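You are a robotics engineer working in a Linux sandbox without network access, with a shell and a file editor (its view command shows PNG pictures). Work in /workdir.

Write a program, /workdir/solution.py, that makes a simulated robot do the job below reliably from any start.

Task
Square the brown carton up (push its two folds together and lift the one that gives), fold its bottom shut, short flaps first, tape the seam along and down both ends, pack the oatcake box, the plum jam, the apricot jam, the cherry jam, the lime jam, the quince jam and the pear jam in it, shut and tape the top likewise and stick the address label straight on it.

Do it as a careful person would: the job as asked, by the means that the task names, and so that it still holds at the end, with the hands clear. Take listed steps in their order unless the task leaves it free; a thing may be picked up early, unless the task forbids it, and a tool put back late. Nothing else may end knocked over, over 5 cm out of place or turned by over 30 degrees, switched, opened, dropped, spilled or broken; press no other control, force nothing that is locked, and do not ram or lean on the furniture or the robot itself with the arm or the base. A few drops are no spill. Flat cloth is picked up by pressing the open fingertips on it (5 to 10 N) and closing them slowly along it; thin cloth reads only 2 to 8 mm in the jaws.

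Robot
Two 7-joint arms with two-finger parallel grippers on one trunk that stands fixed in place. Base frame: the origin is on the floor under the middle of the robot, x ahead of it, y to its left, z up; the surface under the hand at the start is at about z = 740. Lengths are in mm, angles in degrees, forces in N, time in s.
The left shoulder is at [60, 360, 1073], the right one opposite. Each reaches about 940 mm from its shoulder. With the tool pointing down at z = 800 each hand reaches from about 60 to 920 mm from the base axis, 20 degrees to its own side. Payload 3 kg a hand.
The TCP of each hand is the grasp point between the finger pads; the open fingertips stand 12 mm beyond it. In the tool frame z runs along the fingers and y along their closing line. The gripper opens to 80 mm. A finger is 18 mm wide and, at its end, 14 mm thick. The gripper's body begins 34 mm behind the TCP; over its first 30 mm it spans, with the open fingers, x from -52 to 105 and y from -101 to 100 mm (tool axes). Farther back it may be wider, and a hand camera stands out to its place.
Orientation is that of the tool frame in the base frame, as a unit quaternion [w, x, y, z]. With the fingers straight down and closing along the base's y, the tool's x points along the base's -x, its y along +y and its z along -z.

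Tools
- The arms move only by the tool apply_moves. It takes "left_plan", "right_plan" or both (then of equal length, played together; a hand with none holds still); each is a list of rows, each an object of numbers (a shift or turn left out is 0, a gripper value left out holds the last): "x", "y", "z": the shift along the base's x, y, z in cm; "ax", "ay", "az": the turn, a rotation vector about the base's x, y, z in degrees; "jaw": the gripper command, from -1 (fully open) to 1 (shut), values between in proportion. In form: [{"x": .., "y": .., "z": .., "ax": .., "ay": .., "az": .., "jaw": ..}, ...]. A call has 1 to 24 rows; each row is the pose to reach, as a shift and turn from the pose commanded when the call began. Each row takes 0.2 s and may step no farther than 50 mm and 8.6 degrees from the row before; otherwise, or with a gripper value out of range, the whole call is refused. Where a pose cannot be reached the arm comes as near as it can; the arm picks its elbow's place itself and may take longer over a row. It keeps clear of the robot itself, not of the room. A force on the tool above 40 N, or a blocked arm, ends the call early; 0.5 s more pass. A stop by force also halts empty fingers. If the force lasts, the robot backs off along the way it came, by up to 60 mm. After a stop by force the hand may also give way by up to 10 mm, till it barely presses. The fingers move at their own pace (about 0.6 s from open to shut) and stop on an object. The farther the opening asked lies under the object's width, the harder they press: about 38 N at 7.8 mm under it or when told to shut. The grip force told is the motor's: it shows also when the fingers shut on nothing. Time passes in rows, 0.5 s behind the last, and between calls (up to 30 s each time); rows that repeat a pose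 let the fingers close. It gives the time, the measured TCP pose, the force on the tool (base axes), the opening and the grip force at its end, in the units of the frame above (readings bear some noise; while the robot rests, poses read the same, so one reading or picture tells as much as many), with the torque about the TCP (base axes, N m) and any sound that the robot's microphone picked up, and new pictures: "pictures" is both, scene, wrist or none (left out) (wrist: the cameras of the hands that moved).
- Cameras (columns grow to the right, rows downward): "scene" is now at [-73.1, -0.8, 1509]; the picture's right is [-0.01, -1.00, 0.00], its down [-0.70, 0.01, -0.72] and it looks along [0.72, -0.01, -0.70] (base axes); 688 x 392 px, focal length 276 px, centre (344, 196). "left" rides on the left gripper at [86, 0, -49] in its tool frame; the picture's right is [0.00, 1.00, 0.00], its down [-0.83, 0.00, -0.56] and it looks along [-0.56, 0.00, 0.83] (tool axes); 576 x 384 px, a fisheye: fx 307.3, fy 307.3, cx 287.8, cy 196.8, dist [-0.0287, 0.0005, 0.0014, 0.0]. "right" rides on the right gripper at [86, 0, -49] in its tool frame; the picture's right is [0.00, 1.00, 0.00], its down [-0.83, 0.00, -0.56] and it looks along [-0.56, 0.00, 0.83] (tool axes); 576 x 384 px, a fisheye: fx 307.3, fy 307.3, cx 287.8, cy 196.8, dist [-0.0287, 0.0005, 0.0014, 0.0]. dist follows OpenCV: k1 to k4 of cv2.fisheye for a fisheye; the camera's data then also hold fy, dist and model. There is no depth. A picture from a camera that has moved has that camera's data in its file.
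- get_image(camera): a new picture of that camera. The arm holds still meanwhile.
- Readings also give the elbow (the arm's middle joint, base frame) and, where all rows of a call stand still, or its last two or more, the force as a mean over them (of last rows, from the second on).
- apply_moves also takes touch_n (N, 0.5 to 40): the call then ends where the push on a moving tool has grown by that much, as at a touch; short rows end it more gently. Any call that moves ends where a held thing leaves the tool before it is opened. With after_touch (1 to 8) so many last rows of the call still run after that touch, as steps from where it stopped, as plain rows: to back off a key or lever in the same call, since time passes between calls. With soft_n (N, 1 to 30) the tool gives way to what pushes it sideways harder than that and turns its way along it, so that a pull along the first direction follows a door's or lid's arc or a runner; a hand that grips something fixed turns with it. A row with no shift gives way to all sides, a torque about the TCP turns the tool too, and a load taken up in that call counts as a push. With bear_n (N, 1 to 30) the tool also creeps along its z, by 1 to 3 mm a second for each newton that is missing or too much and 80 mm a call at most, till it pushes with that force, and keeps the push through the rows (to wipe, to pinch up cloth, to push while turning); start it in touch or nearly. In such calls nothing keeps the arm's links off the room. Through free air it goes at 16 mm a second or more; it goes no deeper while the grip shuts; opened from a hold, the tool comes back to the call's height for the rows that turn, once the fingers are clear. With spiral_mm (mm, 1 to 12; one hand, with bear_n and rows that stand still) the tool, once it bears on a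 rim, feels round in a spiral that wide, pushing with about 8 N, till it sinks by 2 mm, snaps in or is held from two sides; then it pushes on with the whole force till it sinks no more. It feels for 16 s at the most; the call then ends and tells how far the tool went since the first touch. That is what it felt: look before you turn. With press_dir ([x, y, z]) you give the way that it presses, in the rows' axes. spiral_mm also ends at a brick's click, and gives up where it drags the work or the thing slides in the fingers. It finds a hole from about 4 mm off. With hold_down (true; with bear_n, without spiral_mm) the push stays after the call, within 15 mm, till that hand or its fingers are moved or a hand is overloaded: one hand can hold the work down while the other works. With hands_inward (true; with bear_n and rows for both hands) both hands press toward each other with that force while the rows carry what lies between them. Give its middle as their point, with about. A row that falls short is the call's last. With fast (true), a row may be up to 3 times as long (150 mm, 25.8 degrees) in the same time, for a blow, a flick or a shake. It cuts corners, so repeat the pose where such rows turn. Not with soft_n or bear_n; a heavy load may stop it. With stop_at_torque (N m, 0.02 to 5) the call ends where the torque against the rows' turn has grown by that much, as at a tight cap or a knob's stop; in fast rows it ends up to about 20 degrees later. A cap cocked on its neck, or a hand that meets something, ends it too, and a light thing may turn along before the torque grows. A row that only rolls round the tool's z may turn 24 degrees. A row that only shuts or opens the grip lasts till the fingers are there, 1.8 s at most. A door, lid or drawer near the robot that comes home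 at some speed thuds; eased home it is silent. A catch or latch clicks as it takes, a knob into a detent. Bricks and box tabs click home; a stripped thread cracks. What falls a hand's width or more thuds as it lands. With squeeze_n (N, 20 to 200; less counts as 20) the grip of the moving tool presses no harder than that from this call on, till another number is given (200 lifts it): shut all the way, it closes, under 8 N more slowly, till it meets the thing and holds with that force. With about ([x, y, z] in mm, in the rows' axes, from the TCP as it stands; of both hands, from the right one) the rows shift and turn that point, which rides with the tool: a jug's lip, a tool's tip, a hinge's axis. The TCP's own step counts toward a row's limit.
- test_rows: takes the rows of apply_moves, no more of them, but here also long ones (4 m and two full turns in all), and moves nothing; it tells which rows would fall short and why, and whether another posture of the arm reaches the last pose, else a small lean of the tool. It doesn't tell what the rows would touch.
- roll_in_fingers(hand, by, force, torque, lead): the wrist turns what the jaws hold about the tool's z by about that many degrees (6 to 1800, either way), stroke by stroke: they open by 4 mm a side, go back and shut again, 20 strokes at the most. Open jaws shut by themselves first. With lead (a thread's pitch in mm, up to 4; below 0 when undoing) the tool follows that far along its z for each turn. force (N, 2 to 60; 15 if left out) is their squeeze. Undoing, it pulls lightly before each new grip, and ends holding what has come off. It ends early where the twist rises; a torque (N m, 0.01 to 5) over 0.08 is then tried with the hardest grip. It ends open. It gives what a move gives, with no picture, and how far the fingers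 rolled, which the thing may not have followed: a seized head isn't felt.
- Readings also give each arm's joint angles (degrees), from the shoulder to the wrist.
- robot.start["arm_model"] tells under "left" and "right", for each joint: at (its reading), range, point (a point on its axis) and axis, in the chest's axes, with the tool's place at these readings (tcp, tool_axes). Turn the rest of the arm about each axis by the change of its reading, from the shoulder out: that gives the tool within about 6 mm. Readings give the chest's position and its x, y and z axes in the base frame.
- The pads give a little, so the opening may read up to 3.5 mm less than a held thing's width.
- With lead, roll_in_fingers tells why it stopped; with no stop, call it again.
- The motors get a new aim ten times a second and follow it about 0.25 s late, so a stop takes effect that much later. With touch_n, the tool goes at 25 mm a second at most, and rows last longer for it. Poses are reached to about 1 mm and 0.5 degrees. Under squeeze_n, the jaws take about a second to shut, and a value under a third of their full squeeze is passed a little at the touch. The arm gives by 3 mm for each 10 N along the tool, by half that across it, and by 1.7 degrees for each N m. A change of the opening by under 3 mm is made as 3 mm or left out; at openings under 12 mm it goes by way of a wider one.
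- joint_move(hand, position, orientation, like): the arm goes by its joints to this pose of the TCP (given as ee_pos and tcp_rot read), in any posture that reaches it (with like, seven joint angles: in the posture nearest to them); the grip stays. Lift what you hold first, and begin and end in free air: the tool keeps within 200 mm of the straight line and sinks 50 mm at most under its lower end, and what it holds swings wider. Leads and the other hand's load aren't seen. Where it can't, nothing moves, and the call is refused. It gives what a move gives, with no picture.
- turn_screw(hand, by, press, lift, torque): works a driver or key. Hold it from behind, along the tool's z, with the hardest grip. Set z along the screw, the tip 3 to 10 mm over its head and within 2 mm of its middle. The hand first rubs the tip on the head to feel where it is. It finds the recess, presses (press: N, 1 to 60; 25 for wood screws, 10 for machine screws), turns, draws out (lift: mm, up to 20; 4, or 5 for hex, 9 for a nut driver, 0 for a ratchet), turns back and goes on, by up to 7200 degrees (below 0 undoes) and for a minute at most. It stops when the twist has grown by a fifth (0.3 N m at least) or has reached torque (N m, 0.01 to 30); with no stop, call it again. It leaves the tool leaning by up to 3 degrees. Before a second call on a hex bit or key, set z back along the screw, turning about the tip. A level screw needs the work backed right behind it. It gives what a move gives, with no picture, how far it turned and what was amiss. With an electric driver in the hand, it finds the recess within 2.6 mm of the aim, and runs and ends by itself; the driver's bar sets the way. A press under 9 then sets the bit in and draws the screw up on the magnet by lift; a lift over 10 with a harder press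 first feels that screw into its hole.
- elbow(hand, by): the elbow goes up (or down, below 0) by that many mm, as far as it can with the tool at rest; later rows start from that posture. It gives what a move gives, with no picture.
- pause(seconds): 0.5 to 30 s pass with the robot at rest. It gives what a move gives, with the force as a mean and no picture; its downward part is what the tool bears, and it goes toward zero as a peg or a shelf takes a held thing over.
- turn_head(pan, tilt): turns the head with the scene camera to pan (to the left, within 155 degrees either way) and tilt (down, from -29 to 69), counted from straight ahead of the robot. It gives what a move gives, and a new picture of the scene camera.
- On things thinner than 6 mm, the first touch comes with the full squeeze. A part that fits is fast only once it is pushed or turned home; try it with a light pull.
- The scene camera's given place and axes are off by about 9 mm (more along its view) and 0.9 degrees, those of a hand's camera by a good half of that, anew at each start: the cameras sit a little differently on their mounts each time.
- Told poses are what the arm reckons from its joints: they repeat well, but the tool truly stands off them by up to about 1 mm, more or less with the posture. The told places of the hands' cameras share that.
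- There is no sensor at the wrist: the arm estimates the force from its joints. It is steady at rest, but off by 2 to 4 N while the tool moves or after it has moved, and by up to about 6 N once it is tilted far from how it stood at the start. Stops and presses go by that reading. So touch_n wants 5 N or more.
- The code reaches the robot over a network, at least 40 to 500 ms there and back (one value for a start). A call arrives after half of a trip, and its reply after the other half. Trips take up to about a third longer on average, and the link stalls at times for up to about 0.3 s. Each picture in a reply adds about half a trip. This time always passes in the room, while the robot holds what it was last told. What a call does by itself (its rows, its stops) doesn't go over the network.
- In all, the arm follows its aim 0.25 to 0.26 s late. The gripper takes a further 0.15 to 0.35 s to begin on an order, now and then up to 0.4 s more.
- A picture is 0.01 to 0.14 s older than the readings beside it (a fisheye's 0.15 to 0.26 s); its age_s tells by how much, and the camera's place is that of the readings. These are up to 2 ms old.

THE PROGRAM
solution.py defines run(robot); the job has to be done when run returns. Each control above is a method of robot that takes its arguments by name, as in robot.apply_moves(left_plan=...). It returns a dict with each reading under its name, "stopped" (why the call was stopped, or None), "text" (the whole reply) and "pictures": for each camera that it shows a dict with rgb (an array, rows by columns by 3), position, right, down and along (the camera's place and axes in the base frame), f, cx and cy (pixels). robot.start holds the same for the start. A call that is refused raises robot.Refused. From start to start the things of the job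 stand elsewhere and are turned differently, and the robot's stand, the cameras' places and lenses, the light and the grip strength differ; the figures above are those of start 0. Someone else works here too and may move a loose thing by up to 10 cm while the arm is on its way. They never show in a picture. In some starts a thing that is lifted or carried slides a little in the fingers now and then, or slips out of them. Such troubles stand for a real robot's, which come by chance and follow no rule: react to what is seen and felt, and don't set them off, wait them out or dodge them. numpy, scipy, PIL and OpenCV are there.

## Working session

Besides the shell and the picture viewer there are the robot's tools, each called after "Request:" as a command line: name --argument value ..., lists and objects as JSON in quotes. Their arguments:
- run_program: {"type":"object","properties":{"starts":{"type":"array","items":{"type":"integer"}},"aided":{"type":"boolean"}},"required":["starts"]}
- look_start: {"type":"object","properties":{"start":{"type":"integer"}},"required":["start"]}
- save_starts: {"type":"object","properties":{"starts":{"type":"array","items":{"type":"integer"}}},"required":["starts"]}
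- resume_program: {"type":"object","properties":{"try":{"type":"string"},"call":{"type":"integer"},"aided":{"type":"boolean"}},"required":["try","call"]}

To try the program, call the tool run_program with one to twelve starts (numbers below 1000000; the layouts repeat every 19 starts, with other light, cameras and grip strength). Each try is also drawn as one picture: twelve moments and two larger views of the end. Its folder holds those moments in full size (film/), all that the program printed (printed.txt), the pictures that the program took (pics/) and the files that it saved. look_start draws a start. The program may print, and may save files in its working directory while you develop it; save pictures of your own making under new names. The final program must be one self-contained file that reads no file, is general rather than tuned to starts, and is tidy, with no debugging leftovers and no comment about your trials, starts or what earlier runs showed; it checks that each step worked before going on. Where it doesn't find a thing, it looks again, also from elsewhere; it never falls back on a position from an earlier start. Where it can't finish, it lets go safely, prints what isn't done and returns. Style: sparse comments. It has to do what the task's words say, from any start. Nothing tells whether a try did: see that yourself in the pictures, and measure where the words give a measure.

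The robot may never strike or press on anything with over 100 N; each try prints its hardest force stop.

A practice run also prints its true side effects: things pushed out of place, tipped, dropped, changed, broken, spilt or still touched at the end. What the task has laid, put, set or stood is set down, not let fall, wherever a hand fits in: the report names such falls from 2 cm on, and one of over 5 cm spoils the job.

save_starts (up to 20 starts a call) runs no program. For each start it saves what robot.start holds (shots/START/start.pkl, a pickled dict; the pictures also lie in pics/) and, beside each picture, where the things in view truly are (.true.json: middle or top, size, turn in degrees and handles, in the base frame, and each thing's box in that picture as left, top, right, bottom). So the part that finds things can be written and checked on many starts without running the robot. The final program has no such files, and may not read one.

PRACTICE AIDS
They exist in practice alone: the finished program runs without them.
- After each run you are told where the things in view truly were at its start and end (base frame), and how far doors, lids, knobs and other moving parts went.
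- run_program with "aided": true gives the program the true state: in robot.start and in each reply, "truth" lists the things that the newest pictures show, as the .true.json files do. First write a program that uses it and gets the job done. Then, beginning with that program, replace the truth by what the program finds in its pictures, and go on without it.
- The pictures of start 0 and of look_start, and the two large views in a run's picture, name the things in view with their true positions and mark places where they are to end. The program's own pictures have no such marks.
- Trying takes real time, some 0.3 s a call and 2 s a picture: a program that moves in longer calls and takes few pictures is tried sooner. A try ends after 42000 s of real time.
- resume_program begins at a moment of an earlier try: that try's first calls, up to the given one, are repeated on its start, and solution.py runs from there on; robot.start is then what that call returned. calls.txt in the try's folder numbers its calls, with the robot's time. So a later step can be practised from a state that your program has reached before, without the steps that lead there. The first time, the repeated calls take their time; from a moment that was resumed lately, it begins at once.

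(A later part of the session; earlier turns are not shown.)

```bash
cd /workdir/src; cat p3_pilot.py
```

```text
# ---------------------------------------------------------------- routes

BODY = np.array([(x, y, z) for x in (-20, 20) for y in np.linspace(-103, 103, 9) for z in (-35, -115)]
                + [(x, y, z) for x, z in ((-52, -40), (45, -55), (73, -51), (101, -56), (108, -85), (-45, -160), (45, -160))
                   for y in (-24, 0, 24)])
AMPLE = 20
Way = namedtuple('Way', 'margin top entry arc postures')


def hand_points(opening):
    fingers = [(x, side * (opening / 2 + t), z) for side in (-1, 1) for x in (-9, 9)
               for t, z in ((0, 12), (14, 12), (0, -12), (20, -12), (26, -30))]
    return np.r_[BODY, fingers]


def raised(waypoint, z):
    return (vec(*waypoint[0][:2], max(z, waypoint[0][2])), *waypoint[1:])


def densify(path):
    return [path[0]] + [row[0] for row in subdivide([path], 50, 10)]


class Pilot(Bot):
    """Finds ways through free air, and postures that keep the arms off the room."""

    def __init__(self, robot):
        super().__init__(robot)
        chest = vec(*robot.start['chest position'])
        self.arms = {h: Arm(robot.start['arm_model'][h], chest) for h in SIDES}
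        self.table, self.half_width = BASE, 600
        self.things = []
        self.load = {h: np.zeros((0, 3)) for h in SIDES}

    def gap(self, P, skip=None):
        """How far points are from the side walls and from all things but one."""
        return np.min([self.half_width + 15 - abs(self.table.local(P)[..., 1])]
                      + [thing.gap(P) for thing in self.things if thing is not skip], 0)

    def room(self, hand, p, R, opening=80, skip=None):
        """How far a hand and its load stay from walls and things at these poses."""
        P = p[..., None, :] + np.r_[hand_points(opening), self.load[hand]] @ R.swapaxes(-1, -2)
        return self.gap(P, skip).min(-1)

    def room_along(self, hand, path, **options):
        return self.room(hand, np.array([w[0] for w in path]), np.array([w[1] for w in path]), **options).min()

    def margin(self, hand, q):
        P, radii = self.arms[hand].links(q)
        gap = np.minimum(self.gap(P), P[..., 2] - TABLE) - radii
        trunk = np.hypot(P[..., 0], P[..., 1]).min(1) - 190
        return np.minimum(np.minimum(gap.min(1), trunk), 3 * self.arms[hand].slack(q))

    def trace(self, hand, q, path):
        """Follows a path from many postures at once. Gives the last postures and the least margins."""
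        least = np.inf
        for w in path:
            q, miss = self.arms[hand].follow(q, *w[:2])
            least = np.minimum(least, self.margin(hand, q) - 20 * np.maximum(miss - 1, 0))
        return q, least

    def postures(self, hand, p, R):
        arm = self.arms[hand]
        share = np.random.default_rng(0).uniform(.15, .85, (160, 7))
        q, miss = arm.follow(arm.low + (arm.high - arm.low) * share, p, R, rounds=25)
        return q[(miss < .5) & (self.margin(hand, q) > 0)]

    def apart(self, hand, p, R):
        """How far a hand and its load stay from the other arm at these poses."""
        other = LEFT if hand == RIGHT else RIGHT
        balls, radii = self.arms[other].links(self.joints(other)[None])
        tcp, axes = self.pose(other)
        balls, radii = np.r_[balls[0], tcp + BODY[::3] @ axes.T], np.r_[radii, [25] * len(BODY[::3])]
        P = p[..., None, :] + np.r_[BODY[::2], self.load[hand]] @ R.swapaxes(-1, -2)
        return (np.linalg.norm(P[..., None, :] - balls, axis=-1) - radii).min((-1, -2))

    def flight(self, hand, start, goal, spare):
        """Poses from over start to over goal, as low as they pass all things with room to spare."""
        def lowest(start, goal):
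            for z in min(start[0][2], goal[0][2]) + np.arange(0, 500, 20):
                poses = [raised(start, z)] + swing(hand, raised(start, z), raised(goal, z))
                P = np.array([p + np.r_[hand_points(80), self.load[hand]] @ R.T for p, R, *_ in poses])
                if min([P[..., 2].min() - JAR_TOP] + [thing.gap(P).min() for thing in self.things]) > spare:
                    break
            return poses[:-1] + [raised(goal, z)]

        return lowest(lowest(start, start)[0], lowest(goal, goal)[0])

    def plan(self, hand, path, like=None):
        """A way to a path's start, at some height over things."""
        ways = []
        for spare in 18, 70:
            ways.append(self.way_along(hand, self.flight(hand, self.aim[hand], path[0], spare), path, like))
            if ways[-1].margin > 12:
                break
        return max(ways, key=lambda way: way.margin)

    def way_along(self, hand, flight, path, like):
        """Goes straight if the arm can do the whole path after that,
        else along an arc or by the joints into a better posture."""
        top, entry = flight[0], flight[-1]
        onward = densify([entry] + path)
        q, _ = self.trace(hand, self.joints(hand)[None], densify([self.aim[hand], top]))

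        def judge(flight):
            there, margin = self.trace(hand, q, flight)
            after = self.trace(hand, there, onward)[1][0]
            return (min(margin[0], self.room_along(hand, flight) + 2), there,
                    after if like is None or norm(there - like) < 120 else min(after, 0))

        during, _, after = judge(flight)
        straight = Way(min(during, after), top, entry, [], [])
        Q = self.postures(hand, *entry[:2]) if straight.margin < AMPLE else []
        if not len(Q):
            return straight
        between = q + (Q - q) * np.linspace(0, 1, 15)[1:, None, None]
        margins = self.trace(hand, Q, onward)[1]
        for joints, middle in zip(between[:-1], sin(np.linspace(0, 180, 15)[1:])):
            p, R, _, _ = self.arms[hand].forward(joints)
            stray = middle * abs(Q - q)[:, :3].max(1) / 4
            margins = np.min([margins, self.margin(hand, joints) - stray, self.room(hand, p, R) - 5,
                              self.apart(hand, p, R), p[:, 2] - min(top[0][2], entry[0][2]) + 75], 0)
        merit = (np.minimum(margins, 2 * AMPLE) - .25 * np.maximum(abs(Q[:, [0, 2]]) - 70, 0).sum(1)
                 - .08 * np.linalg.norm(Q - (q if like is None else like), axis=1))
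        if like is not None:
            merit[np.linalg.norm(Q - like, axis=1) > 120] -= 100
        best = np.argsort(-merit)[:5]
        if margins[best[0]] < straight.margin + 3:
            return straight
        arc = densify([top] + list(zip(*self.arms[hand].forward(between[:, best[0]])[:2])))
        during, there, after = judge(arc)
        if during < 5 or norm(there - Q[best[0]]) > 120:
            return Way(margins[best[0]], top, entry, [], Q[best])
        return Way(margins[best[0]], top, entry, arc, Q[best] if after < min(AMPLE, margins[best[0]] - 5) else [])

    def travel(self, paths, frame=BASE, like=None, detour=False):
        """Brings each hand to the start of its path, in a posture that can do the rest."""
        paths = {h: [frame.pose(*w) for w in path] for h, path in paths.items()}
        ways = {}
        for h, path in paths.items():
            way = ways[h] = self.plan(h, path, like)
            if way.margin < 0 and not detour:
                self.travel({h: [(vec(520, SIDES[h] * 290, 1060), DOWN)]}, detour=True)
                way = ways[h] = self.plan(h, path, like)
            require(way.margin > min(0, self.margin(h, self.joints(h)[None])[0]) - 5, 'no safe way for the arm')
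            if way.arc or len(way.postures):
                self.play({h: way.arc or [way.top]})
            if len(way.postures):
                self.take_posture(h, way.entry, way.postures)
        self.glide({h: way.top for h, way in ways.items() if not way.arc and not len(way.postures)})
        flights = {h: [(*w, *way.entry[2:]) for w in swing(h, self.aim[h], way.entry)] + paths[h][:1] for h, way in ways.items()}
        self.play(flights, step=47, degrees=8)

    def glide(self, goals):
        if any(norm(w[0] - self.aim[h][0]) > 3 for h, w in goals.items()):
            self.play({h: [w] for h, w in goals.items()})

    def take_posture(self, hand, entry, postures):
        for like in postures:
            try:
                return self.reposture(hand, *entry[:2], like)
            except self.robot.Refused:
                pass
        raise Trouble('the arm cannot take the posture it needs')
```

```bash
cd /workdir/src; cat p4_moves.py; cat dbg.py
```

```text
# ---------------------------------------------------------------- manoeuvres, in the carton's frame
# Its seam runs along y. A manoeuvre gives one hand's legs, each a list of waypoints.

LONG, SHORT, FLAP = 87, 122, 85              # hinges from the middle; a flap's length
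RIM, HIGH_RIM = TABLE + 99, TABLE + 183      # the short flaps' hinges: top up, bottom up
LONG_RIM, LID = 4, 6                         # the long flaps' hinges and their top, over that


def lengthwise(side, lean):
    return Rx(-side * lean) @ DOWN


def crosswise(side, lean):
    return Rx(-side * lean) @ Rz(-side * 90) @ DOWN


def level(side, roll, dip):
    return Ry(-roll) @ tool((0, -side * cos(dip), -sin(dip)), (0, 0, 1))


def by_point(place, R, point, *opening):
    """The waypoint that brings a point of the tool to a place."""
    return (vec(*place) - R @ point, R, *opening)


def offset(waypoint, *shift):
    return (waypoint[0] + shift, *waypoint[1:])


def on_flap(hinge, way, angle, reach, R, opening, finger=0):
    """A fingertip behind a flap that has folded by an angle toward a way."""
    along, behind = way * sin(angle) + UP * cos(angle), UP * sin(angle) - way * cos(angle)
    lead = np.clip(-8 * behind @ R, -1, 1)
    point = vec(9 * lead[0], finger * (opening / 2 + 7) + 7 * lead[1], 12)
    return by_point(hinge + along * reach + 2 * behind, R, point, opening)


def opening_legs(side, first, slide):
    """Pushes the two folds together and lifts the right one, from the angle at which the walls stand.
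    On the way the hands slide the carton by (x, y, yaw)."""
    def left(angle, push):
        lean = np.interp(angle, (16, 30, 50, 80), (-8, 10, 10, 33))
        depth = np.interp(lean, (-8, 10), (6, 0))
        y = 205 - 110 * (1 - cos(angle)) + 3 * sin(angle) - push
        return by_point((0, y, TABLE + 1 + 18 * sin(max(lean, 10)) + depth * .8), crosswise(1, lean), (-9, 0, 12 - depth), 48)

    def right(angle, push):
        lean = np.interp(angle, (40, 88), (0, -40))
        depth = np.interp(angle, (0, 40, 50, 88), (7, 4, 8, 16))
        y = -35 - 110 * (1 - cos(angle)) - 170 * cos(angle) - 4 * sin(angle) + push
        z = TABLE + np.interp(angle, (0, 5, 40, 50), (11, 5, -1, 3)) + 170 * sin(angle)
        return by_point((0, y, z), crosswise(-1, lean), (-9.5, 0, 12 - depth), 48)

    def at(angle, push=None):
        push = np.interp(angle, (8, 16, 40, 50), (14, 9, 5, 2)) if push is None else push
        return offset((left if side > 0 else right)(angle, push), 0, 25 * (1 - cos(first)), 0)

    def slid(waypoints, share=1):
        return [Frame(*vec(*slide) * share).pose(*w) for w in waypoints]

    def beyond(angle, y, z):
        return offset(top[-1], 0, 170 * (cos(102) - cos(angle)) + y, 170 * (sin(angle) - sin(102)) + z)

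    beside = at(first, -14)
    top = [offset(at(88), 0, y * (side < 0), z * (side < 0)) for y, z in ((12, -1), (26, -4))]
    lift = [slid([at(a)], ramp(a, 30, 88))[0] for a in (5, 8, 12, 16, 22, 30, 40, 50, 60, 70, 80, 88) if a > first]
    if side > 0:
        clear = [offset(top[-1], 0, y, z) for y, z in ((45, 4), (90, 60), (90, 150))]
        rest = clear, clear[-1:], clear[-1:], clear[-1:]
    else:
        rest = ([offset(top[-1], 0, 0, -10)], [beyond(a, 0, -12) for a in range(105, 121, 5)],
                [beyond(a, 0, -12) for a in range(125, 141, 5)],
                [beyond(a, -12, 8) for a in range(130, 94, -5)] + [beyond(95, -72, 68)])
    return ([offset(beside, 0, 0, 110), offset(beside, 0, 0, 50)], [offset(beside, 0, 0, 20), beside, at(first)],
            lift + slid(top), *map(slid, rest))


def clasp(side, frame, z, roll, dip, half=115):
    """A hand's fingertips on the carton's end wall."""
    edge = 9 * np.sign(dip)
    return frame.pose(*by_point(vec(0, side * half, z) + Ry(-roll) @ vec(0, 0, edge), level(side, roll, dip), (edge, 0, 12), 72))


def tumbling_legs(side, start, goal, low, high, rolls, dips, carry):
    """Clasps the carton by its ends, turns it about its length and sets it down at the goal."""
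    def at(share, z, half=115):
        frame = Frame(*(start.origin + (goal.origin - start.origin) * share)[:2], start.yaw + (goal.yaw - start.yaw) * share)
        return clasp(side, frame, z, np.interp(share, (0, 1), rolls), np.interp(share, np.linspace(0, 1, len(dips)), dips), half)

    return ([at(0, low + 150, 155), at(0, low + 20, 150), at(0, low, 140)], [at(0, low, 128), at(0, low, 118)],
            [at(share, carry) for share in np.linspace(0, 1, 13)] + [at(1, high + 8)], [at(1, high), at(1, high, 132)],
            [at(1, high + 20, 150), at(1, high + 150, 158)])


def crease_short_legs(side, rim, first):
    """Folds a short flap in and past level, from the angle at which it stands."""
    R, hinge, way = lengthwise(side, 12), vec(10, side * SHORT, rim), vec(0, -side, 0)
    fold = [on_flap(hinge, way, a, np.interp(a, (0, 45, 90, 135), (58, 52, 36, 28)), R, 80, -side) for a in range(0, 106, 7)]
    lead = [offset(fold[0], 0, side * (FLAP * sin(-a) + min(5, -a / 4)), FLAP * (cos(a) - 1)) for a in np.arange(first, 0, 8)]
    start = (lead + fold)[0]
    return ([offset(start, 0, side * 30, 130), offset(start, 0, side * 15, 0)], lead + fold,
            fold[-2:-9:-2] + [offset(fold[-8], 0, side * 40, 110)])


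def tuck_legs(side, rim):
    """One finger keeps a short flap down while the other draws a long flap over it."""
    end = -side

    def at(y, z, roll, opening):
        R = level(side, end * roll, 20)
        point = (-9, -end * np.sign(R[0, 1]) * (opening / 2 + 14), 12)
        return by_point((end * 29, side * y, rim + z), R, point, opening)

    def astride(angle):
        reach, roll = 58 - .22 * angle, angle
        for _ in range(4):
            out = 2 + 11.5 * abs(sin(angle - roll))
            d = vec(LONG - 29 - reach * sin(angle) + out * cos(angle), 8 + reach * cos(angle) + out * sin(angle))
            span = np.sqrt(d @ d - 11.5 ** 2)
            roll = bearing(d) - bearing((span, 11.5))
        return at(95, -11, roll, span - 14)

    pinch = [at(95, -11, roll, 80) for roll in (18, 22, 26, 30, 34)]
    for angle in (0, 5, 10, 15, 20, 25, 30, 35, 40, 46, 52, 58, 64):
        pinch += [(*pinch[-1][:2], astride(angle)[2]), astride(angle)]
    ease = [offset(w, 0, 0, 1.5 * i) for i, w in enumerate(pinch[-2:-15:-2], 1)]
    return ([at(165, 170, 15, 80), at(160, 32, 15, 80)],
            [at(140, 32, 15, 80), at(97, 30, 15, 80), at(96, 0, 15, 80), at(95, -11, 15, 80)], pinch + ease,
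            [offset(ease[-1], 0, 0, 17), offset(ease[-1], 0, side * 45, 22)], [offset(ease[-1], 0, side * 70, 120)])


def crease_long_legs(side, rim):
    end = -side
    R, hinge = crosswise(side, 28), vec(end * LONG, side * 6, rim + LONG_RIM)
    fold = [on_flap(hinge, vec(-end, 0, 0), a, 62, R, 50, -end * np.sign(R[0, 1])) for a in range(5, 91, 5)]
    return ([offset(fold[0], 0, side * 90, 80), offset(fold[0], end * 4, side * 20, 45), offset(fold[0], end * 4, 0, 0)],
            fold, [offset(fold[-1], end * 8, 0, 22), offset(fold[-1], end * 28, 0, 50)],
            [offset(fold[-1], end * 30, side * 20, 80), offset(fold[-1], end * 30, side * 150, 130)])


def hold_legs(side, rim):
    """Both fingers of one hand press the long flaps shut. Then it lets the tape gun pass,
    and steadies the carton on the taped end."""
    top = rim + LID

    def at(angle):
        x, z = LONG - 67 * sin(angle) + 2 * cos(angle), 67 * cos(angle) + 2 * sin(angle)
        return by_point((0, side * 70, rim + LONG_RIM + z), crosswise(side, 28), (9, 0, 12), min(80, 2 * x))

    shut, R = [at(a) for a in range(45, 91, 5)], crosswise(side, 10)
    stay, over = by_point((0, -side * 45, top), R, (9, 0, 12)), (vec(0, side * 20, top + 300), R)
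    aside = (vec(-45, side * 410, top + 300), R)
    return ([offset(shut[0], 0, 0, 60), offset(shut[0], 0, 0, 8)], shut + [offset(shut[-1], 0, 0, -d) for d in (2, 4)],
            [offset(shut[-1], 0, 0, 8)],
            [(*offset(shut[-1], 0, side * 30, 48)[:2], 80), (vec(-15, side * 270, top + 150), crosswise(side, 20)), aside],
            [over, offset(stay, 0, 0, 200), offset(stay, 0, 0, 20)], [offset(stay, 0, 0, -4)],
            [offset(stay, 0, 0, 120), over, offset(aside, 0, side * 30, 20)])


def spread_short_legs(side):
    R, hinge = crosswise(side, 8), vec(0, side * SHORT, RIM + 2)
    fold = [on_flap(hinge, vec(0, side, 0), a, np.interp(a, (0, 30, 90), (68, 66, 62)), R, 60) for a in np.linspace(0, 115, 18)]
    return ([offset(fold[0], 0, -side * 12, 110), offset(fold[0], 0, -side * 12, 0)], fold,
            fold[15:6:-2] + [offset(fold[7], 0, 0, 90)])


def spread_long_legs(side):
    R, hinge = crosswise(side, 28), vec(side * LONG, side * 6, RIM + 6)
    fold = [on_flap(hinge, vec(side, 0, 0), a, 68, R, 30, side * np.sign(R[0, 1])) for a in range(0, 46, 5)]
    return ([offset(fold[0], -side * 10, side * 120, 110), offset(fold[0], -side * 10, side * 30, 80),
             offset(fold[0], -side * 10, 0, 0)], fold,
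            fold[6::-3] + [offset(fold[0], 0, side * 30, 80), offset(fold[0], 0, side * 160, 130)])


LABEL_HOLD = tool((1, 0, -1), (0, 1, 0))


def peeling_legs():
    """In the label's frame: scoops up its free end and, once the fingers have shut, peels it off its stand."""
    legs = [(-95, 90), (-85, 30)], [(-85, 8), (-55, 6), (-46, 12), (-40, 20)], [(-50, 30)], [(-80, 150)]
    return [[(vec(x, 0, LABEL_TOP + z), LABEL_HOLD) for x, z in leg] for leg in legs]


def labelling_legs(side):
    """Sets the hanging label's edge on the far flap, lays it down and draws the opened fingers off."""
    legs = [(3, 150), (3, 110)], [(3, 92), (10, 80), (26, 55), (38, 32), (42, 21)], [(72, 21)], [(102, 90)]
    return [[(vec(44, y, RIM + LID + z), Rz(-90) @ LABEL_HOLD) for y, z in leg] for leg in legs]


ROLLER = vec(183, -31, TABLE + 29)
GUN_UPRIGHT = tool((1, 0, 0), (0, 0, 1)) @ DOWN.T


def taping_legs(side, grasp, top, short=0):
    """Rolls tape up the right wall, along the seam and down the left wall, and cuts it.
    The gun leans along each push, since the fingers bear little twist."""
    def at(y, z, lean):
        G = Rx(lean) @ GUN_UPRIGHT
        return vec(0, y, top + z) + G @ (grasp[0] - ROLLER + (short, 0, 0)), G @ grasp[1]

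    legs = ([(-165, 70, 20), (-165, -55, 40)], [(-142, -55, 40), (-130, -55, 40)],
            [(-130, -30, 38), (-130, -6, 28), (-134, 4, 20), (-134, 11, 14), (-128, 15, 8), (-114, 15, 8), (-108, 12, 8)],
            [(-22, 12, 8)], [(30, 12.3, -20), (116, 12.3, -35), (118, 11.5, -66)],
            [(124 + 11 * sin(a), 11.5 * cos(a), -66) for a in (0, 20, 45, 70, 90)] + [(129, -6, -66), (129, -57, -66)],
            [(130, -57, -36), (170, -57, -45)], [(170, 100, -30), (-120, 120, -10)])
    return [[at(*w) for w in leg] for leg in legs]


# ---- development only
import json, sys, time, pickle, traceback, os, copy
np.set_printoptions(precision=1,suppress=True,linewidth=220)
class Spy:
    def __init__(s,r,n=0): s.r=r; s.start=r.start; s.Refused=r.Refused; s.n=n; s.tag=''; s.truth={}; s.T={}; s.log=open('log.jsonl','w')
    def say(s,*a):
        s.log.write(json.dumps(dict(call='say',n=s.n,tag=s.tag,text=' '.join(map(str,a))))+'\n'); s.log.flush()
    def __getattr__(s,name):
        f=getattr(s.r,name)
        def call(**k):
            try: out=f(**k)
            except s.Refused as e: s.say('REFUSED',name,e); raise
            s.n+=1
            rec={a:v for a,v in out.items() if a not in('pictures','text')}; rec.update(n=s.n,call=name,tag=s.tag)
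            fr=[x for x in traceback.extract_stack()[:-1] if x.filename.endswith('solution.py')]
            rec['where']='>'.join(f'{x.name}:{x.lineno}' for x in fr if x.name not in('run','<lambda>','send','<module>','<listcomp>','drive'))
            note=' / '.join(l for l in out['text'].split('\n') if l.strip() and not l.startswith(('time_s','left_','right_','chest','head','truth','stops so far','picture')) and 'joints allow' not in l)
            rec['note']=note
            if name=='get_image':
                s.truth[k['camera']]={t['name']:t for t in out.get('truth') or []}; s.T.update(s.truth[k['camera']]); p=out['pictures'][k['camera']]
                rec['camera']=k['camera']; rec['pic']={a:v for a,v in p.items() if a!='rgb'}
                rec['file']=f"p{s.n:03d}_{k['camera']}.png"; cv2.imwrite(rec['file'],np.asarray(p['rgb'])[...,::-1]); rec['note']=''
            else: rec.pop('truth',None)
            s.log.write(json.dumps(rec,default=lambda a:np.asarray(a).tolist())+'\n'); s.log.flush()
            return out
        return call
def oracle(T,shape,angles,old):
    C={k[13:]:v for k,v in T.items() if k.startswith('brown carton')}
    ang=[C[k]['now'] if 'back' not in k else 180-C[k]['now'] for k in ('left wall','right wall','back wall') if k in C]
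    W={k:vec(*C[k]['centre']) for k in ('left wall','right wall') if k in C}
    if len(W)==2: c=(W['left wall']+W['right wall'])/2; f=Frame(*c[:2],bearing(W['left wall']-W['right wall'])-90)
    else:
        k=next(iter(W)); ax=[C[n]['axis'] for n in C if n.endswith('flap') and n.startswith(('left','right'))]
        yaw=wrap(bearing(ax[0]),180) if ax else old.yaw
        f=Frame(*W[k][:2],yaw).moved(0,-122 if k[0]=='l' else 122)
    if shape is lying: return f,ang[:1],ang[:1]
    part=' bottom flap' if shape is BOTTOM_UP else ' top flap'
    names=('left','right')+(('back','front') if shape is BOTTOM_UP else ('front','back'))
    return f,[C[n+part]['now'] if n+part in C else a for n,a in zip(names,angles)],ang[:1]
ORACLE=False
def trueframe(T,thing):
    n={'label':'address label','tape gun':'blue tape gun','flat carton':'brown carton'}.get(thing.name,thing.name)
    if n not in T: return None
    t=T[n]
    if thing.kind is LABEL: return Frame(*t['centre'][:2],t['yaw']+90)
    if thing.kind is GUN: return Frame(*t['handles'][0][:2],t['yaw']).moved(50,0)
    if thing.kind is FLAT: return Frame(*t['centre'][:2],t['yaw']+90).moved(0,-85)
    return Frame(*t['centre'][:2],t['yaw'])
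class DevJob(Job):
    def refind(s,thing,views,*a):
        old=thing.frame; ok=Job.refind(s,thing,views,*a); t=trueframe(s.robot.T,thing); f=thing.frame
        e=None if t is None else vec(*t.local(f.origin)[:2],0 if thing.kind is JAR else wrap(f.yaw-t.yaw,180))
        s.robot.say('REFIND' if not ok or f.distance(old)>5 or e is not None and abs(e).max()>2.5 else 'refind',thing.name,ok,'moved',round(f.distance(old),1),'err',e); return ok
    def fit_carton(s,shape,angles,choices=()):
        r=s.robot; T={}
        for h in SIDES: T.update(r.truth.get(h,{}))
        try: tr=oracle(T,shape,angles,s.carton.frame) if T else None
        except Exception: tr=None
        got=Job.fit_carton(s,shape,angles,choices)
        d=lambda f:(round(f.x,1),round(f.y,1),round(f.yaw,1))
        r.say('CARTON',{lying:'lying',TOP_UP:'top',BOTTOM_UP:'bottom'}[shape],2,'guess',d(s.carton.frame),[round(a) for a in angles],'got',d(got[0]),[round(a) for a in got[1]],round(float(got[2]),2),*(('true',d(tr[0]),[round(a) for a in tr[1]],tr[2]) if tr else ()))
        return got
def freeze(job):
    K={JAR:'JAR',BOX:'BOX',LABEL:'LABEL',GUN:'GUN',FLAT:'FLAT'}
    class P(pickle.Pickler):
        def persistent_id(s,o):
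            if isinstance(o,Kind): return K[o]
            if o is job.robot: return 'robot'
            if isinstance(o,type) and o.__name__ in globals() and globals()[o.__name__] is o and o.__module__!='numpy' and not o.__module__.startswith('scipy'): return o.__name__
    import io; f=io.BytesIO(); st=job.bot.state; job.bot.state=None; job.views=[]; P(f).dump(job); job.bot.state=st; return f.getvalue()
def thaw(data,robot):
    class U(pickle.Unpickler):
        def persistent_load(s,k): return robot if k=='robot' else globals()[k]
    import io; job=U(io.BytesIO(data)).load(); job.bot.state=robot.start; return job
def drive(robot,first=0,last=99,state=None,n=0):
    r=Spy(robot,n); job=DevJob(r) if state is None else thaw(state,r); t0=time.time()
    for i,(name,step) in enumerate(job.steps()):
        if not first<=i<=last: continue
        r.tag=name; r.say('STEP',i,name,'wall',round(time.time()-t0))
        if i: open(f'state{i}_{r.n}.pkl','wb').write(freeze(job))
        try: step()
        except Exception as e:
            w='>'.join(f'{x.name}:{x.lineno}' for x in traceback.extract_tb(e.__traceback__)[1:])
            print('FAIL',i,name,r.n,w,repr(e)[:300]); r.say('FAIL',w,repr(e)); 
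            for h in SIDES: r.get_image(camera=h)
            return job
        if i==0: r.say('THINGS',[(t.name[:5],round(t.frame.x),round(t.frame.y),round(t.frame.yaw)) for t in job.bot.things],'table',round(job.bot.table.x),round(job.bot.table.y),round(job.bot.table.yaw,1),job.bot.half_width)
    open(f'state{i+1 if last==99 else last+1}_{r.n}.pkl','wb').write(freeze(job))
    print('done',r.n,round(time.time()-t0)); return job
```

```bash
cd /workdir/src; sed -n 1,330p p6_job.py
```

```text
# ---------------------------------------------------------------- the job

SURVEY = ((20, 300, 1080, 0, 0), (130, 220, 1040, 55, 8), (100, 370, 940, 0, 8),
          (170, 340, 1080, -90, 12), (240, 330, 1020, -170, 8))
CAMERA = vec(86, 0, -49)
SHOULDERS = {h: vec(60, side * 360, 1073) for h, side in SIDES.items()}
TURN_UP = dict(low=TABLE + 88.5, high=TABLE + 135.5, rolls=(30, -60), dips=(12, 12), carry=TABLE + 172)
TURN_OVER = dict(low=TABLE + 107, high=TABLE + 82, rolls=(180, 0), dips=(-12, -3, -.1, -.1, .1, .1, 4, 13), carry=TABLE + 180)
SPREAD, HALF_SHUT, SHUT = [-58, -58, -18, -18], [87, 87, 44, 44], [90] * 4
# Jars at one end of the carton: x, y, the hand's yaw, its pitch on the jar, and the jar's tilt on the way in.
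SLOTS = (54, 79, 0, -4, 14), (-54, 79, 180, -4, 14), (0, 72, 0, -12, 0)
TAPING_POSTURE = vec(61, 4, -42, 139, -156, 53, -4)


def stretch(hand, p, R):
    """How far the wrist must at least be from the shoulder; 719 is a straight arm."""
    x, y, z = (p - SHOULDERS[hand]) @ R
    return np.hypot(np.hypot(x, y) - 88, z - 210)


def footprint(frame, path):
    """The places on the table over which a hand comes lower than the goods' tops."""
    P = np.concatenate([frame.points(p + hand_points(w) @ R.T) for p, R, w in path])
    return P[P[:, 2] < JAR_TOP + 15] * (1, 1, 0) + UP * TABLE


def grasps(kind, pitches, cants=(0,)):
    """Ways to hold a thing, in its own frame."""
    if kind is GUN:
        return [(vec(-pitch * .8 * (pitch > 0), 0, TABLE + 29), Ry(-pitch) @ DOWN, 56) for pitch in pitches]
    return [(Rz(yaw) @ vec(-6 * np.sign(pitch) * (abs(pitch) > 45), 0, kind.top - 3 - np.clip(abs(pitch) - 12, 0, 30) / 6),
             Rz(yaw) @ Rx(cant) @ Ry(-pitch) @ DOWN, opening)
            for opening, pitch, cant, yaw in product((80, 64), pitches, cants, range(0, 360, 10 if kind is JAR else 180))]


def is_far(gun):
    """Whether a tape gun that lies there is out of reach for a grasp straight from above."""
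    return stretch(RIGHT, *gun.pose(*grasps(GUN, [4])[0])[:2]) > 704


class Job:
    def __init__(self, robot):
        self.robot, self.bot = robot, Pilot(robot)
        self.green, self.mounts = {}, {h: np.zeros(6) for h in SIDES}
        self.held, self.gun_home, self.views = {}, None, []

    # ---- looking

    def look(self, *hands):
        """Views from hands' cameras. Pictures lag, so the arms first come to rest."""
        self.robot.pause(seconds=.5)
        pictures = {h: self.robot.get_image(camera=h)['pictures'][h] for h in hands}
        for h, picture in pictures.items():
            if h not in self.green:
                self.green[h] = table_colour(picture)
        return [View(picture, self.green[h], self.mounts[h]) for h, picture in pictures.items()]

    def survey(self):
        bot = self.bot
        bot.table, bot.half_width = find_table([View(p, table_colour(p), np.zeros(6)) for p in self.robot.start['pictures'].values()])
        views = {h: [] for h in SIDES}
        for x, y, z, yaw, pitch in SURVEY:
            bot.travel({h: [(vec(x, s * y, z), Rz(s * yaw) @ Ry(pitch) @ DOWN, 80)] for h, s in SIDES.items()}, bot.table)
            for h, view in zip(SIDES, self.look(*SIDES)):
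                views[h].append(view)
        every = views[LEFT] + views[RIGHT]
        area = bot.table.moved(300, 0), 760, 1240
        self.box, self.label, self.gun, self.carton = (Thing(k, k.search(every, *area)[0][1]) for k in (BOX, LABEL, GUN, FLAT))
        bot.things = [self.box, self.label, self.gun, self.carton]

        def lids():
            found = JAR.search(every, bot.table.moved(230, 0), 500, 1200, count=12)
            return [Frame(f.x, f.y, 0) for score, f in found if score > .4 and bot.gap(f.at(0, 0, TABLE)) > 12]

        self.mounts = calibrate(views, lids()[:6])
        bot.table, bot.half_width = find_table(every)
        jars = [Thing(JAR, f) for f in (JAR.fit(every, f) for f in lids()) if f][:6]
        for thing in bot.things:
            thing.frame = thing.kind.fit(every, thing.frame) or thing.frame
        if len(jars) < 6:
            raise Trouble('not all jars are in sight')
        self.goods = [self.box] + name_jams(every, jars)
        bot.things += jars
        self.settle()

    def settle(self):
        x = self.bot.table.x + 92
        self.work = Frame(x, -3 - .6 * (x - 620), -4)
        self.gun_spot = Frame(755, self.work.y - 255, 0)
        self.slide = self.best_slide()

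    def refind(self, thing, views, size=260):
        """Finds a thing at or near its last place. Tells whether it was found."""
        places = [f for score, f in thing.kind.search(views, thing.frame, size + 160, size + 160, count=4)
                  if score > .4 and f.distance(thing.frame) < size / 2 and self.bot.gap(f.at(0, 0, thing.kind.top - 15), thing) > 5]
        for place in [thing.frame] * (thing.kind is GUN) + places:
            frame = thing.kind.fit(views, place)
            if frame:
                thing.frame = frame
                return True
        return False

    def look_for(self, hand, thing):
        for z, back, yaw in ((960, 50, 0), (1040, 110, 30), (1040, 110, -30)):
            self.bot.travel({hand: [(vec(min(thing.frame.x - back, 760), np.clip(thing.frame.y, -380, 440), z), Rz(yaw) @ DOWN, 80)]})
            if self.refind(thing, self.look(hand), 400):
                return
        raise Trouble(f'the {thing.name} is not to be found')

    def inspect(self, shape, angles):
        """Looks at the carton from its ends and finds its place and the angles of its shape."""
        for higher in 0, 90, 150:
            z = max(shape(angles)[..., 2].max() + 110, TABLE + 290) + higher
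            posts = {h: self.carton.frame.pose((0, side * 250, z), crosswise(side, 14)) for h, side in SIDES.items()}
            self.bot.travel({h: [(np.clip(p, (0, -330, 0), (760, 400, 2000)), R, 80)] for h, (p, R) in posts.items()})
            self.views = self.look(*SIDES)
            frame, found, match = self.fit_carton(shape, angles, range(0, 139, 6) if shape is lying else range(-72, 91, 6))
            if match > .45:
                self.carton.frame, self.carton.blocks = frame, bounds(shape(found))
                return found
        raise Trouble('the carton is not as it should be')

    def fit_carton(self, shape, angles, choices=()):
        return fit_carton(self.views, self.carton.frame, shape, angles, choices)

    # ---- picking and placing

    def choose(self, hand, options, thing):
        """The best of some (frame, grasp) pairs for a hand, or None."""
        bot, ranked = self.bot, []
        for rank, (frame, grasp) in enumerate(options):
            p, R, opening = frame.pose(*grasp)
            room = min(bot.room_along(hand, [(p + UP * z, R) for z in (0, 20, 50, 100)], opening=opening, skip=thing),
                       (p + BODY @ R.T)[:, 2].min() - TABLE - 10)
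            twist = abs(lean_and_yaw(hand, R) - lean_and_yaw(hand, bot.aim[hand][1]))[2]
            if room > 2 and stretch(hand, p, R) < 716:
                ranked.append((min(room, 20) - max(0, stretch(hand, p, R) - 670) / 3 - twist / 25
                               - norm(lean_and_yaw(hand, R)[:2]) / 3 + opening / 4, rank))
        for _, rank in sorted(ranked, reverse=True)[:16]:
            frame, grasp = options[rank]
            if bot.plan(hand, [frame.pose(*offset(grasp, 0, 0, z)) for z in (45, 0, 45)]).margin > 5:
                return options[rank]
        return None

    def pick(self, hand, thing, pitches, cants=(0,)):
        bot = self.bot
        width, squeeze = {JAR: (49, 20), BOX: (39, 20), GUN: (22, 200)}[thing.kind]
        for _ in range(6):
            choice = self.choose(hand, [(thing.frame, g) for g in grasps(thing.kind, pitches, cants)], thing)
            if choice is None:
                return False
            planned, grasp = choice
            bot.travel({hand: [offset(grasp, 0, 0, z) for z in (45, 0, 45)]}, planned)
            bot.glide({hand: planned.pose(*offset(grasp[:2], 0, 0, max(45, 94 - grasp[1][2] @ CAMERA)))})
            if not self.refind(thing, self.look(hand)):
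                self.look_for(hand, thing)
                continue
            if thing.kind is not GUN:
                thing.frame = thing.frame.moved(0, 0, wrap(planned.yaw - thing.frame.yaw) if thing.kind is JAR
                                                else 180 * round(wrap(planned.yaw - thing.frame.yaw) / 180))
            if thing.frame.distance(planned) > 10 or abs(wrap(thing.frame.yaw - planned.yaw)) > 8:
                continue
            bot.play({hand: [offset(grasp, 0, 0, 30)]}, thing.frame)
            if not bot.feel(hand, thing.frame.at(*grasp[0]), 9) and abs(bot.grip(hand, 0, squeeze_n=squeeze) - width) < 6:
                bot.things.remove(thing)
                closing = grasp[1][:, 1]
                grasp = grasp[0], turn(np.degrees(np.cross(closing, unit(closing * (1, 1, 0))))) @ grasp[1], grasp[2]
                self.held[hand] = thing, grasp
                bot.load[hand] = (thing.corners() - grasp[0]) @ grasp[1]
                bot.shift({hand: UP * 88}, step=16)
                return True
            bot.grip(hand, grasp[2])
            bot.shift({hand: UP * 45}, step=20)
        raise Trouble(f'the {thing.name} cannot be picked up')

    def put(self, hand, frame, pose, play, clear, blind):
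        """Lowers what a hand holds till it stands, with the tool at a pose, and lets go. Tells if there was room."""
        bot = self.bot
        bot.travel({hand: [offset(pose[:2], 0, 0, z) for z in (clear, 0, clear)]}, frame)
        if blind:
            bot.play({hand: [offset(pose[:2], 0, 0, clear - blind)]}, frame, step=12, rest=1)
        bot.feel(hand, frame.at(*pose[0]) - 3 * UP, 7)
        if bot.pose(hand)[0][2] > pose[0][2] + 18:
            bot.play({hand: [offset(pose[:2], 0, 0, clear)]}, frame, step=20)
            return False
        bot.grip(hand, min(80, bot.width(hand) + play))
        del self.held[hand]
        bot.load[hand] = np.zeros((0, 3))
        bot.shift({hand: UP * 30}, step=12)
        bot.shift({hand: UP * (clear - 25)})
        return True

    def put_on_table(self, hand, frames):
        thing, grasp = self.held[hand]
        while True:
            choice = self.choose(hand, [(f, (*grasp[:2], self.bot.width(hand) + 18)) for f in frames], thing)
            if choice is None:
                raise Trouble(f'no place for the {thing.name}')
            if self.put(hand, choice[0], grasp, 14, 88, 0):
                break
            frames = [f for f in frames if f.distance(choice[0]) > 70]
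        thing.frame = choice[0]
        self.bot.things.append(thing)

    def handle(self, hand, errand):
        """Does an errand with a thing in the hand, and begins anew when that slips out."""
        for _ in range(4):
            try:
                return errand()
            except Slipped:
                require(hand in self.held, 'a hand lost its hold')
                thing, _ = self.held.pop(hand)
                self.bot.load[hand] = np.zeros((0, 3))
                self.bot.grip(hand, 80)
                thing.frame = Frame(*self.bot.pose(hand)[0][:2], thing.frame.yaw)
                self.bot.things.append(thing)
                self.look_for(hand, thing)
        raise Trouble('things keep slipping out of the fingers')

    def look_over(self):
        """Makes sure of where the loose things are now."""
        self.bot.travel({h: [(vec(40, s * 310, 1050), DOWN, 80)] for h, s in SIDES.items()}, self.bot.table)
        views = dict(zip(SIDES, self.look(*SIDES)))
        for thing in self.bot.things:
            seen, known = [views[self.hand_for(thing)]], thing.frame
            if thing is not self.carton and not thing.kind.fit(seen, known):
                if self.refind(thing, seen) and thing.frame.distance(known) < 15:
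                    thing.frame = known

    def hand_for(self, thing):
        return LEFT if thing.frame.y > self.work.y else RIGHT

    def squaring_paths(self, slide):
        """Both hands' waypoints for opening the flat carton and for standing it up."""
        flat = self.carton.frame
        return {h: [flat.pose(*w) for w in sum(opening_legs(side, 0, slide), [])]
                + sum(tumbling_legs(side, flat.moved(*slide).moved(0, -47), self.work, **TURN_UP), [])
                for h, side in SIDES.items()}

    def best_slide(self):
        """How the carton should slide while it is opened, so that the hands reach it and keep off the tools."""
        def cost(slide):
            paths = self.squaring_paths(slide)
            P = footprint(BASE, paths[LEFT] + paths[RIGHT])
            from_edge = self.bot.table.local(self.carton.frame.moved(*slide).at(0, -47, 0))[0]
            wrists = self.bot.table.local(np.array([p - 295 * R[:, 2] for p, R, _ in paths[LEFT] + paths[RIGHT]]))
            return (max([695] + [stretch(h, *w[:2]) for h in SIDES for w in paths[h]]) + norm(slide) / 100
                    + max(0, abs(wrists[:, 1]).max() + 15 - self.bot.half_width)
                    + max(0, 20 - min(thing.gap(P).min() for thing in (self.gun, self.label))) + max(0, 115 - from_edge))

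        if cost((0, 0, 0)) < 698:
            return 0, 0, 0
        return min(product((0, -35, -70), (30, 0, -30, -60, -90, -120), vec(0, -.5, -1) * self.carton.frame.yaw), key=cost)

    def swept(self, squaring):
        """The places on the table that the hands and the carton will pass."""
        P = [[self.work.at(x, y, TABLE) for x in np.linspace(-95, 95, 6) for y in np.linspace(-130, 130, 8)],
             footprint(self.gun.frame, grasps(GUN, [24 if is_far(self.gun.frame) else 0]))]
        if is_far(self.gun.frame):
            P += [footprint(self.gun_spot, grasps(GUN, [0, 24])), self.gun_spot.points(self.gun.corners()[::2])]
        for side in SIDES.values():
            P += [footprint(self.work, sum(tuck_legs(side, RIM), [])),
                  footprint(BASE, sum(tumbling_legs(side, self.work, self.work, **TURN_OVER), []))]
        if squaring:
            P += [footprint(BASE, path) for path in self.squaring_paths(self.slide).values()]
            for frame, half in (self.carton.frame, 215), (self.carton.frame.moved(*self.slide).moved(0, -47), 130):
                P += [[frame.at(x, y, TABLE) for x in np.linspace(-136, 136, 9) for y in np.linspace(-half, half, 9)]]
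        return np.concatenate(P)

    def loose(self):
        return [t for t in self.goods if t in self.bot.things]

    def stand_aside(self, thing, keep_free):
        hand = self.hand_for(thing)
        if self.box in self.loose() and thing is not self.box:
            keep_free = np.r_[keep_free, footprint(self.box.frame, grasps(BOX, [0]))]

        def errand():
            if not (self.pick(hand, thing, (0, 15, -15, 30, -30, 42, -42, -52))
                    or self.pick(hand, thing, (0, 30, -30, 42, -42, -50), (-14, 14))):
                return False
            self.put_on_table(hand, self.free_places(hand, thing, keep_free))
            return True

        return self.handle(hand, errand)

    def make_room(self, squaring=True):
        """Stands goods aside that are in the way, or that will be hard to reach."""
        moved = False
        for _ in range(14):
            swept = self.swept(squaring)
            awkward = [t for t in self.loose()
                       if t.gap(swept).min() < 18 or norm((t.frame.origin - SHOULDERS[self.hand_for(t)])[:2]) > 790]
            if awkward:
                moved = any(self.stand_aside(thing, swept) for thing in awkward)
                require(moved, f'the {awkward[0].name} is out of reach')
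            elif moved:
                self.look_over()
                moved = False
            else:
                return

    def fetch(self, hand, thing, pitch):
        """Picks a thing up as it has to be held for packing; first moves it or a neighbour if need be."""
        for _ in range(4):
            if self.pick(hand, thing, (pitch,)):
                return
            ring = thing.frame.points(np.r_[disc(0, 0, TABLE, 60)[0], [UP * TABLE]])
            near = sorted(self.loose(), key=lambda t: t.frame.distance(thing.frame))
            if not any(self.stand_aside(t, np.r_[self.swept(False), ring]) for t in near[:3]):
                break
        raise Trouble(f'the {thing.name} is out of reach')

    def move_gun(self, place):
        def errand():
            require(self.pick(RIGHT, self.gun, (18, 24, 30)), 'the tape gun is out of reach')
            self.gun_home = self.gun_home or self.gun.frame
            self.put_on_table(RIGHT, [place])

        self.handle(RIGHT, errand)

    def take_gun(self):
        for _ in range(3):
            self.make_room(False)
            if is_far(self.gun.frame):
                self.move_gun(self.gun_spot)
            if self.pick(RIGHT, self.gun, (0, 4)):
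                self.gun_home = self.gun_home or self.gun.frame
                return
        raise Trouble('the tape gun is out of reach')
```

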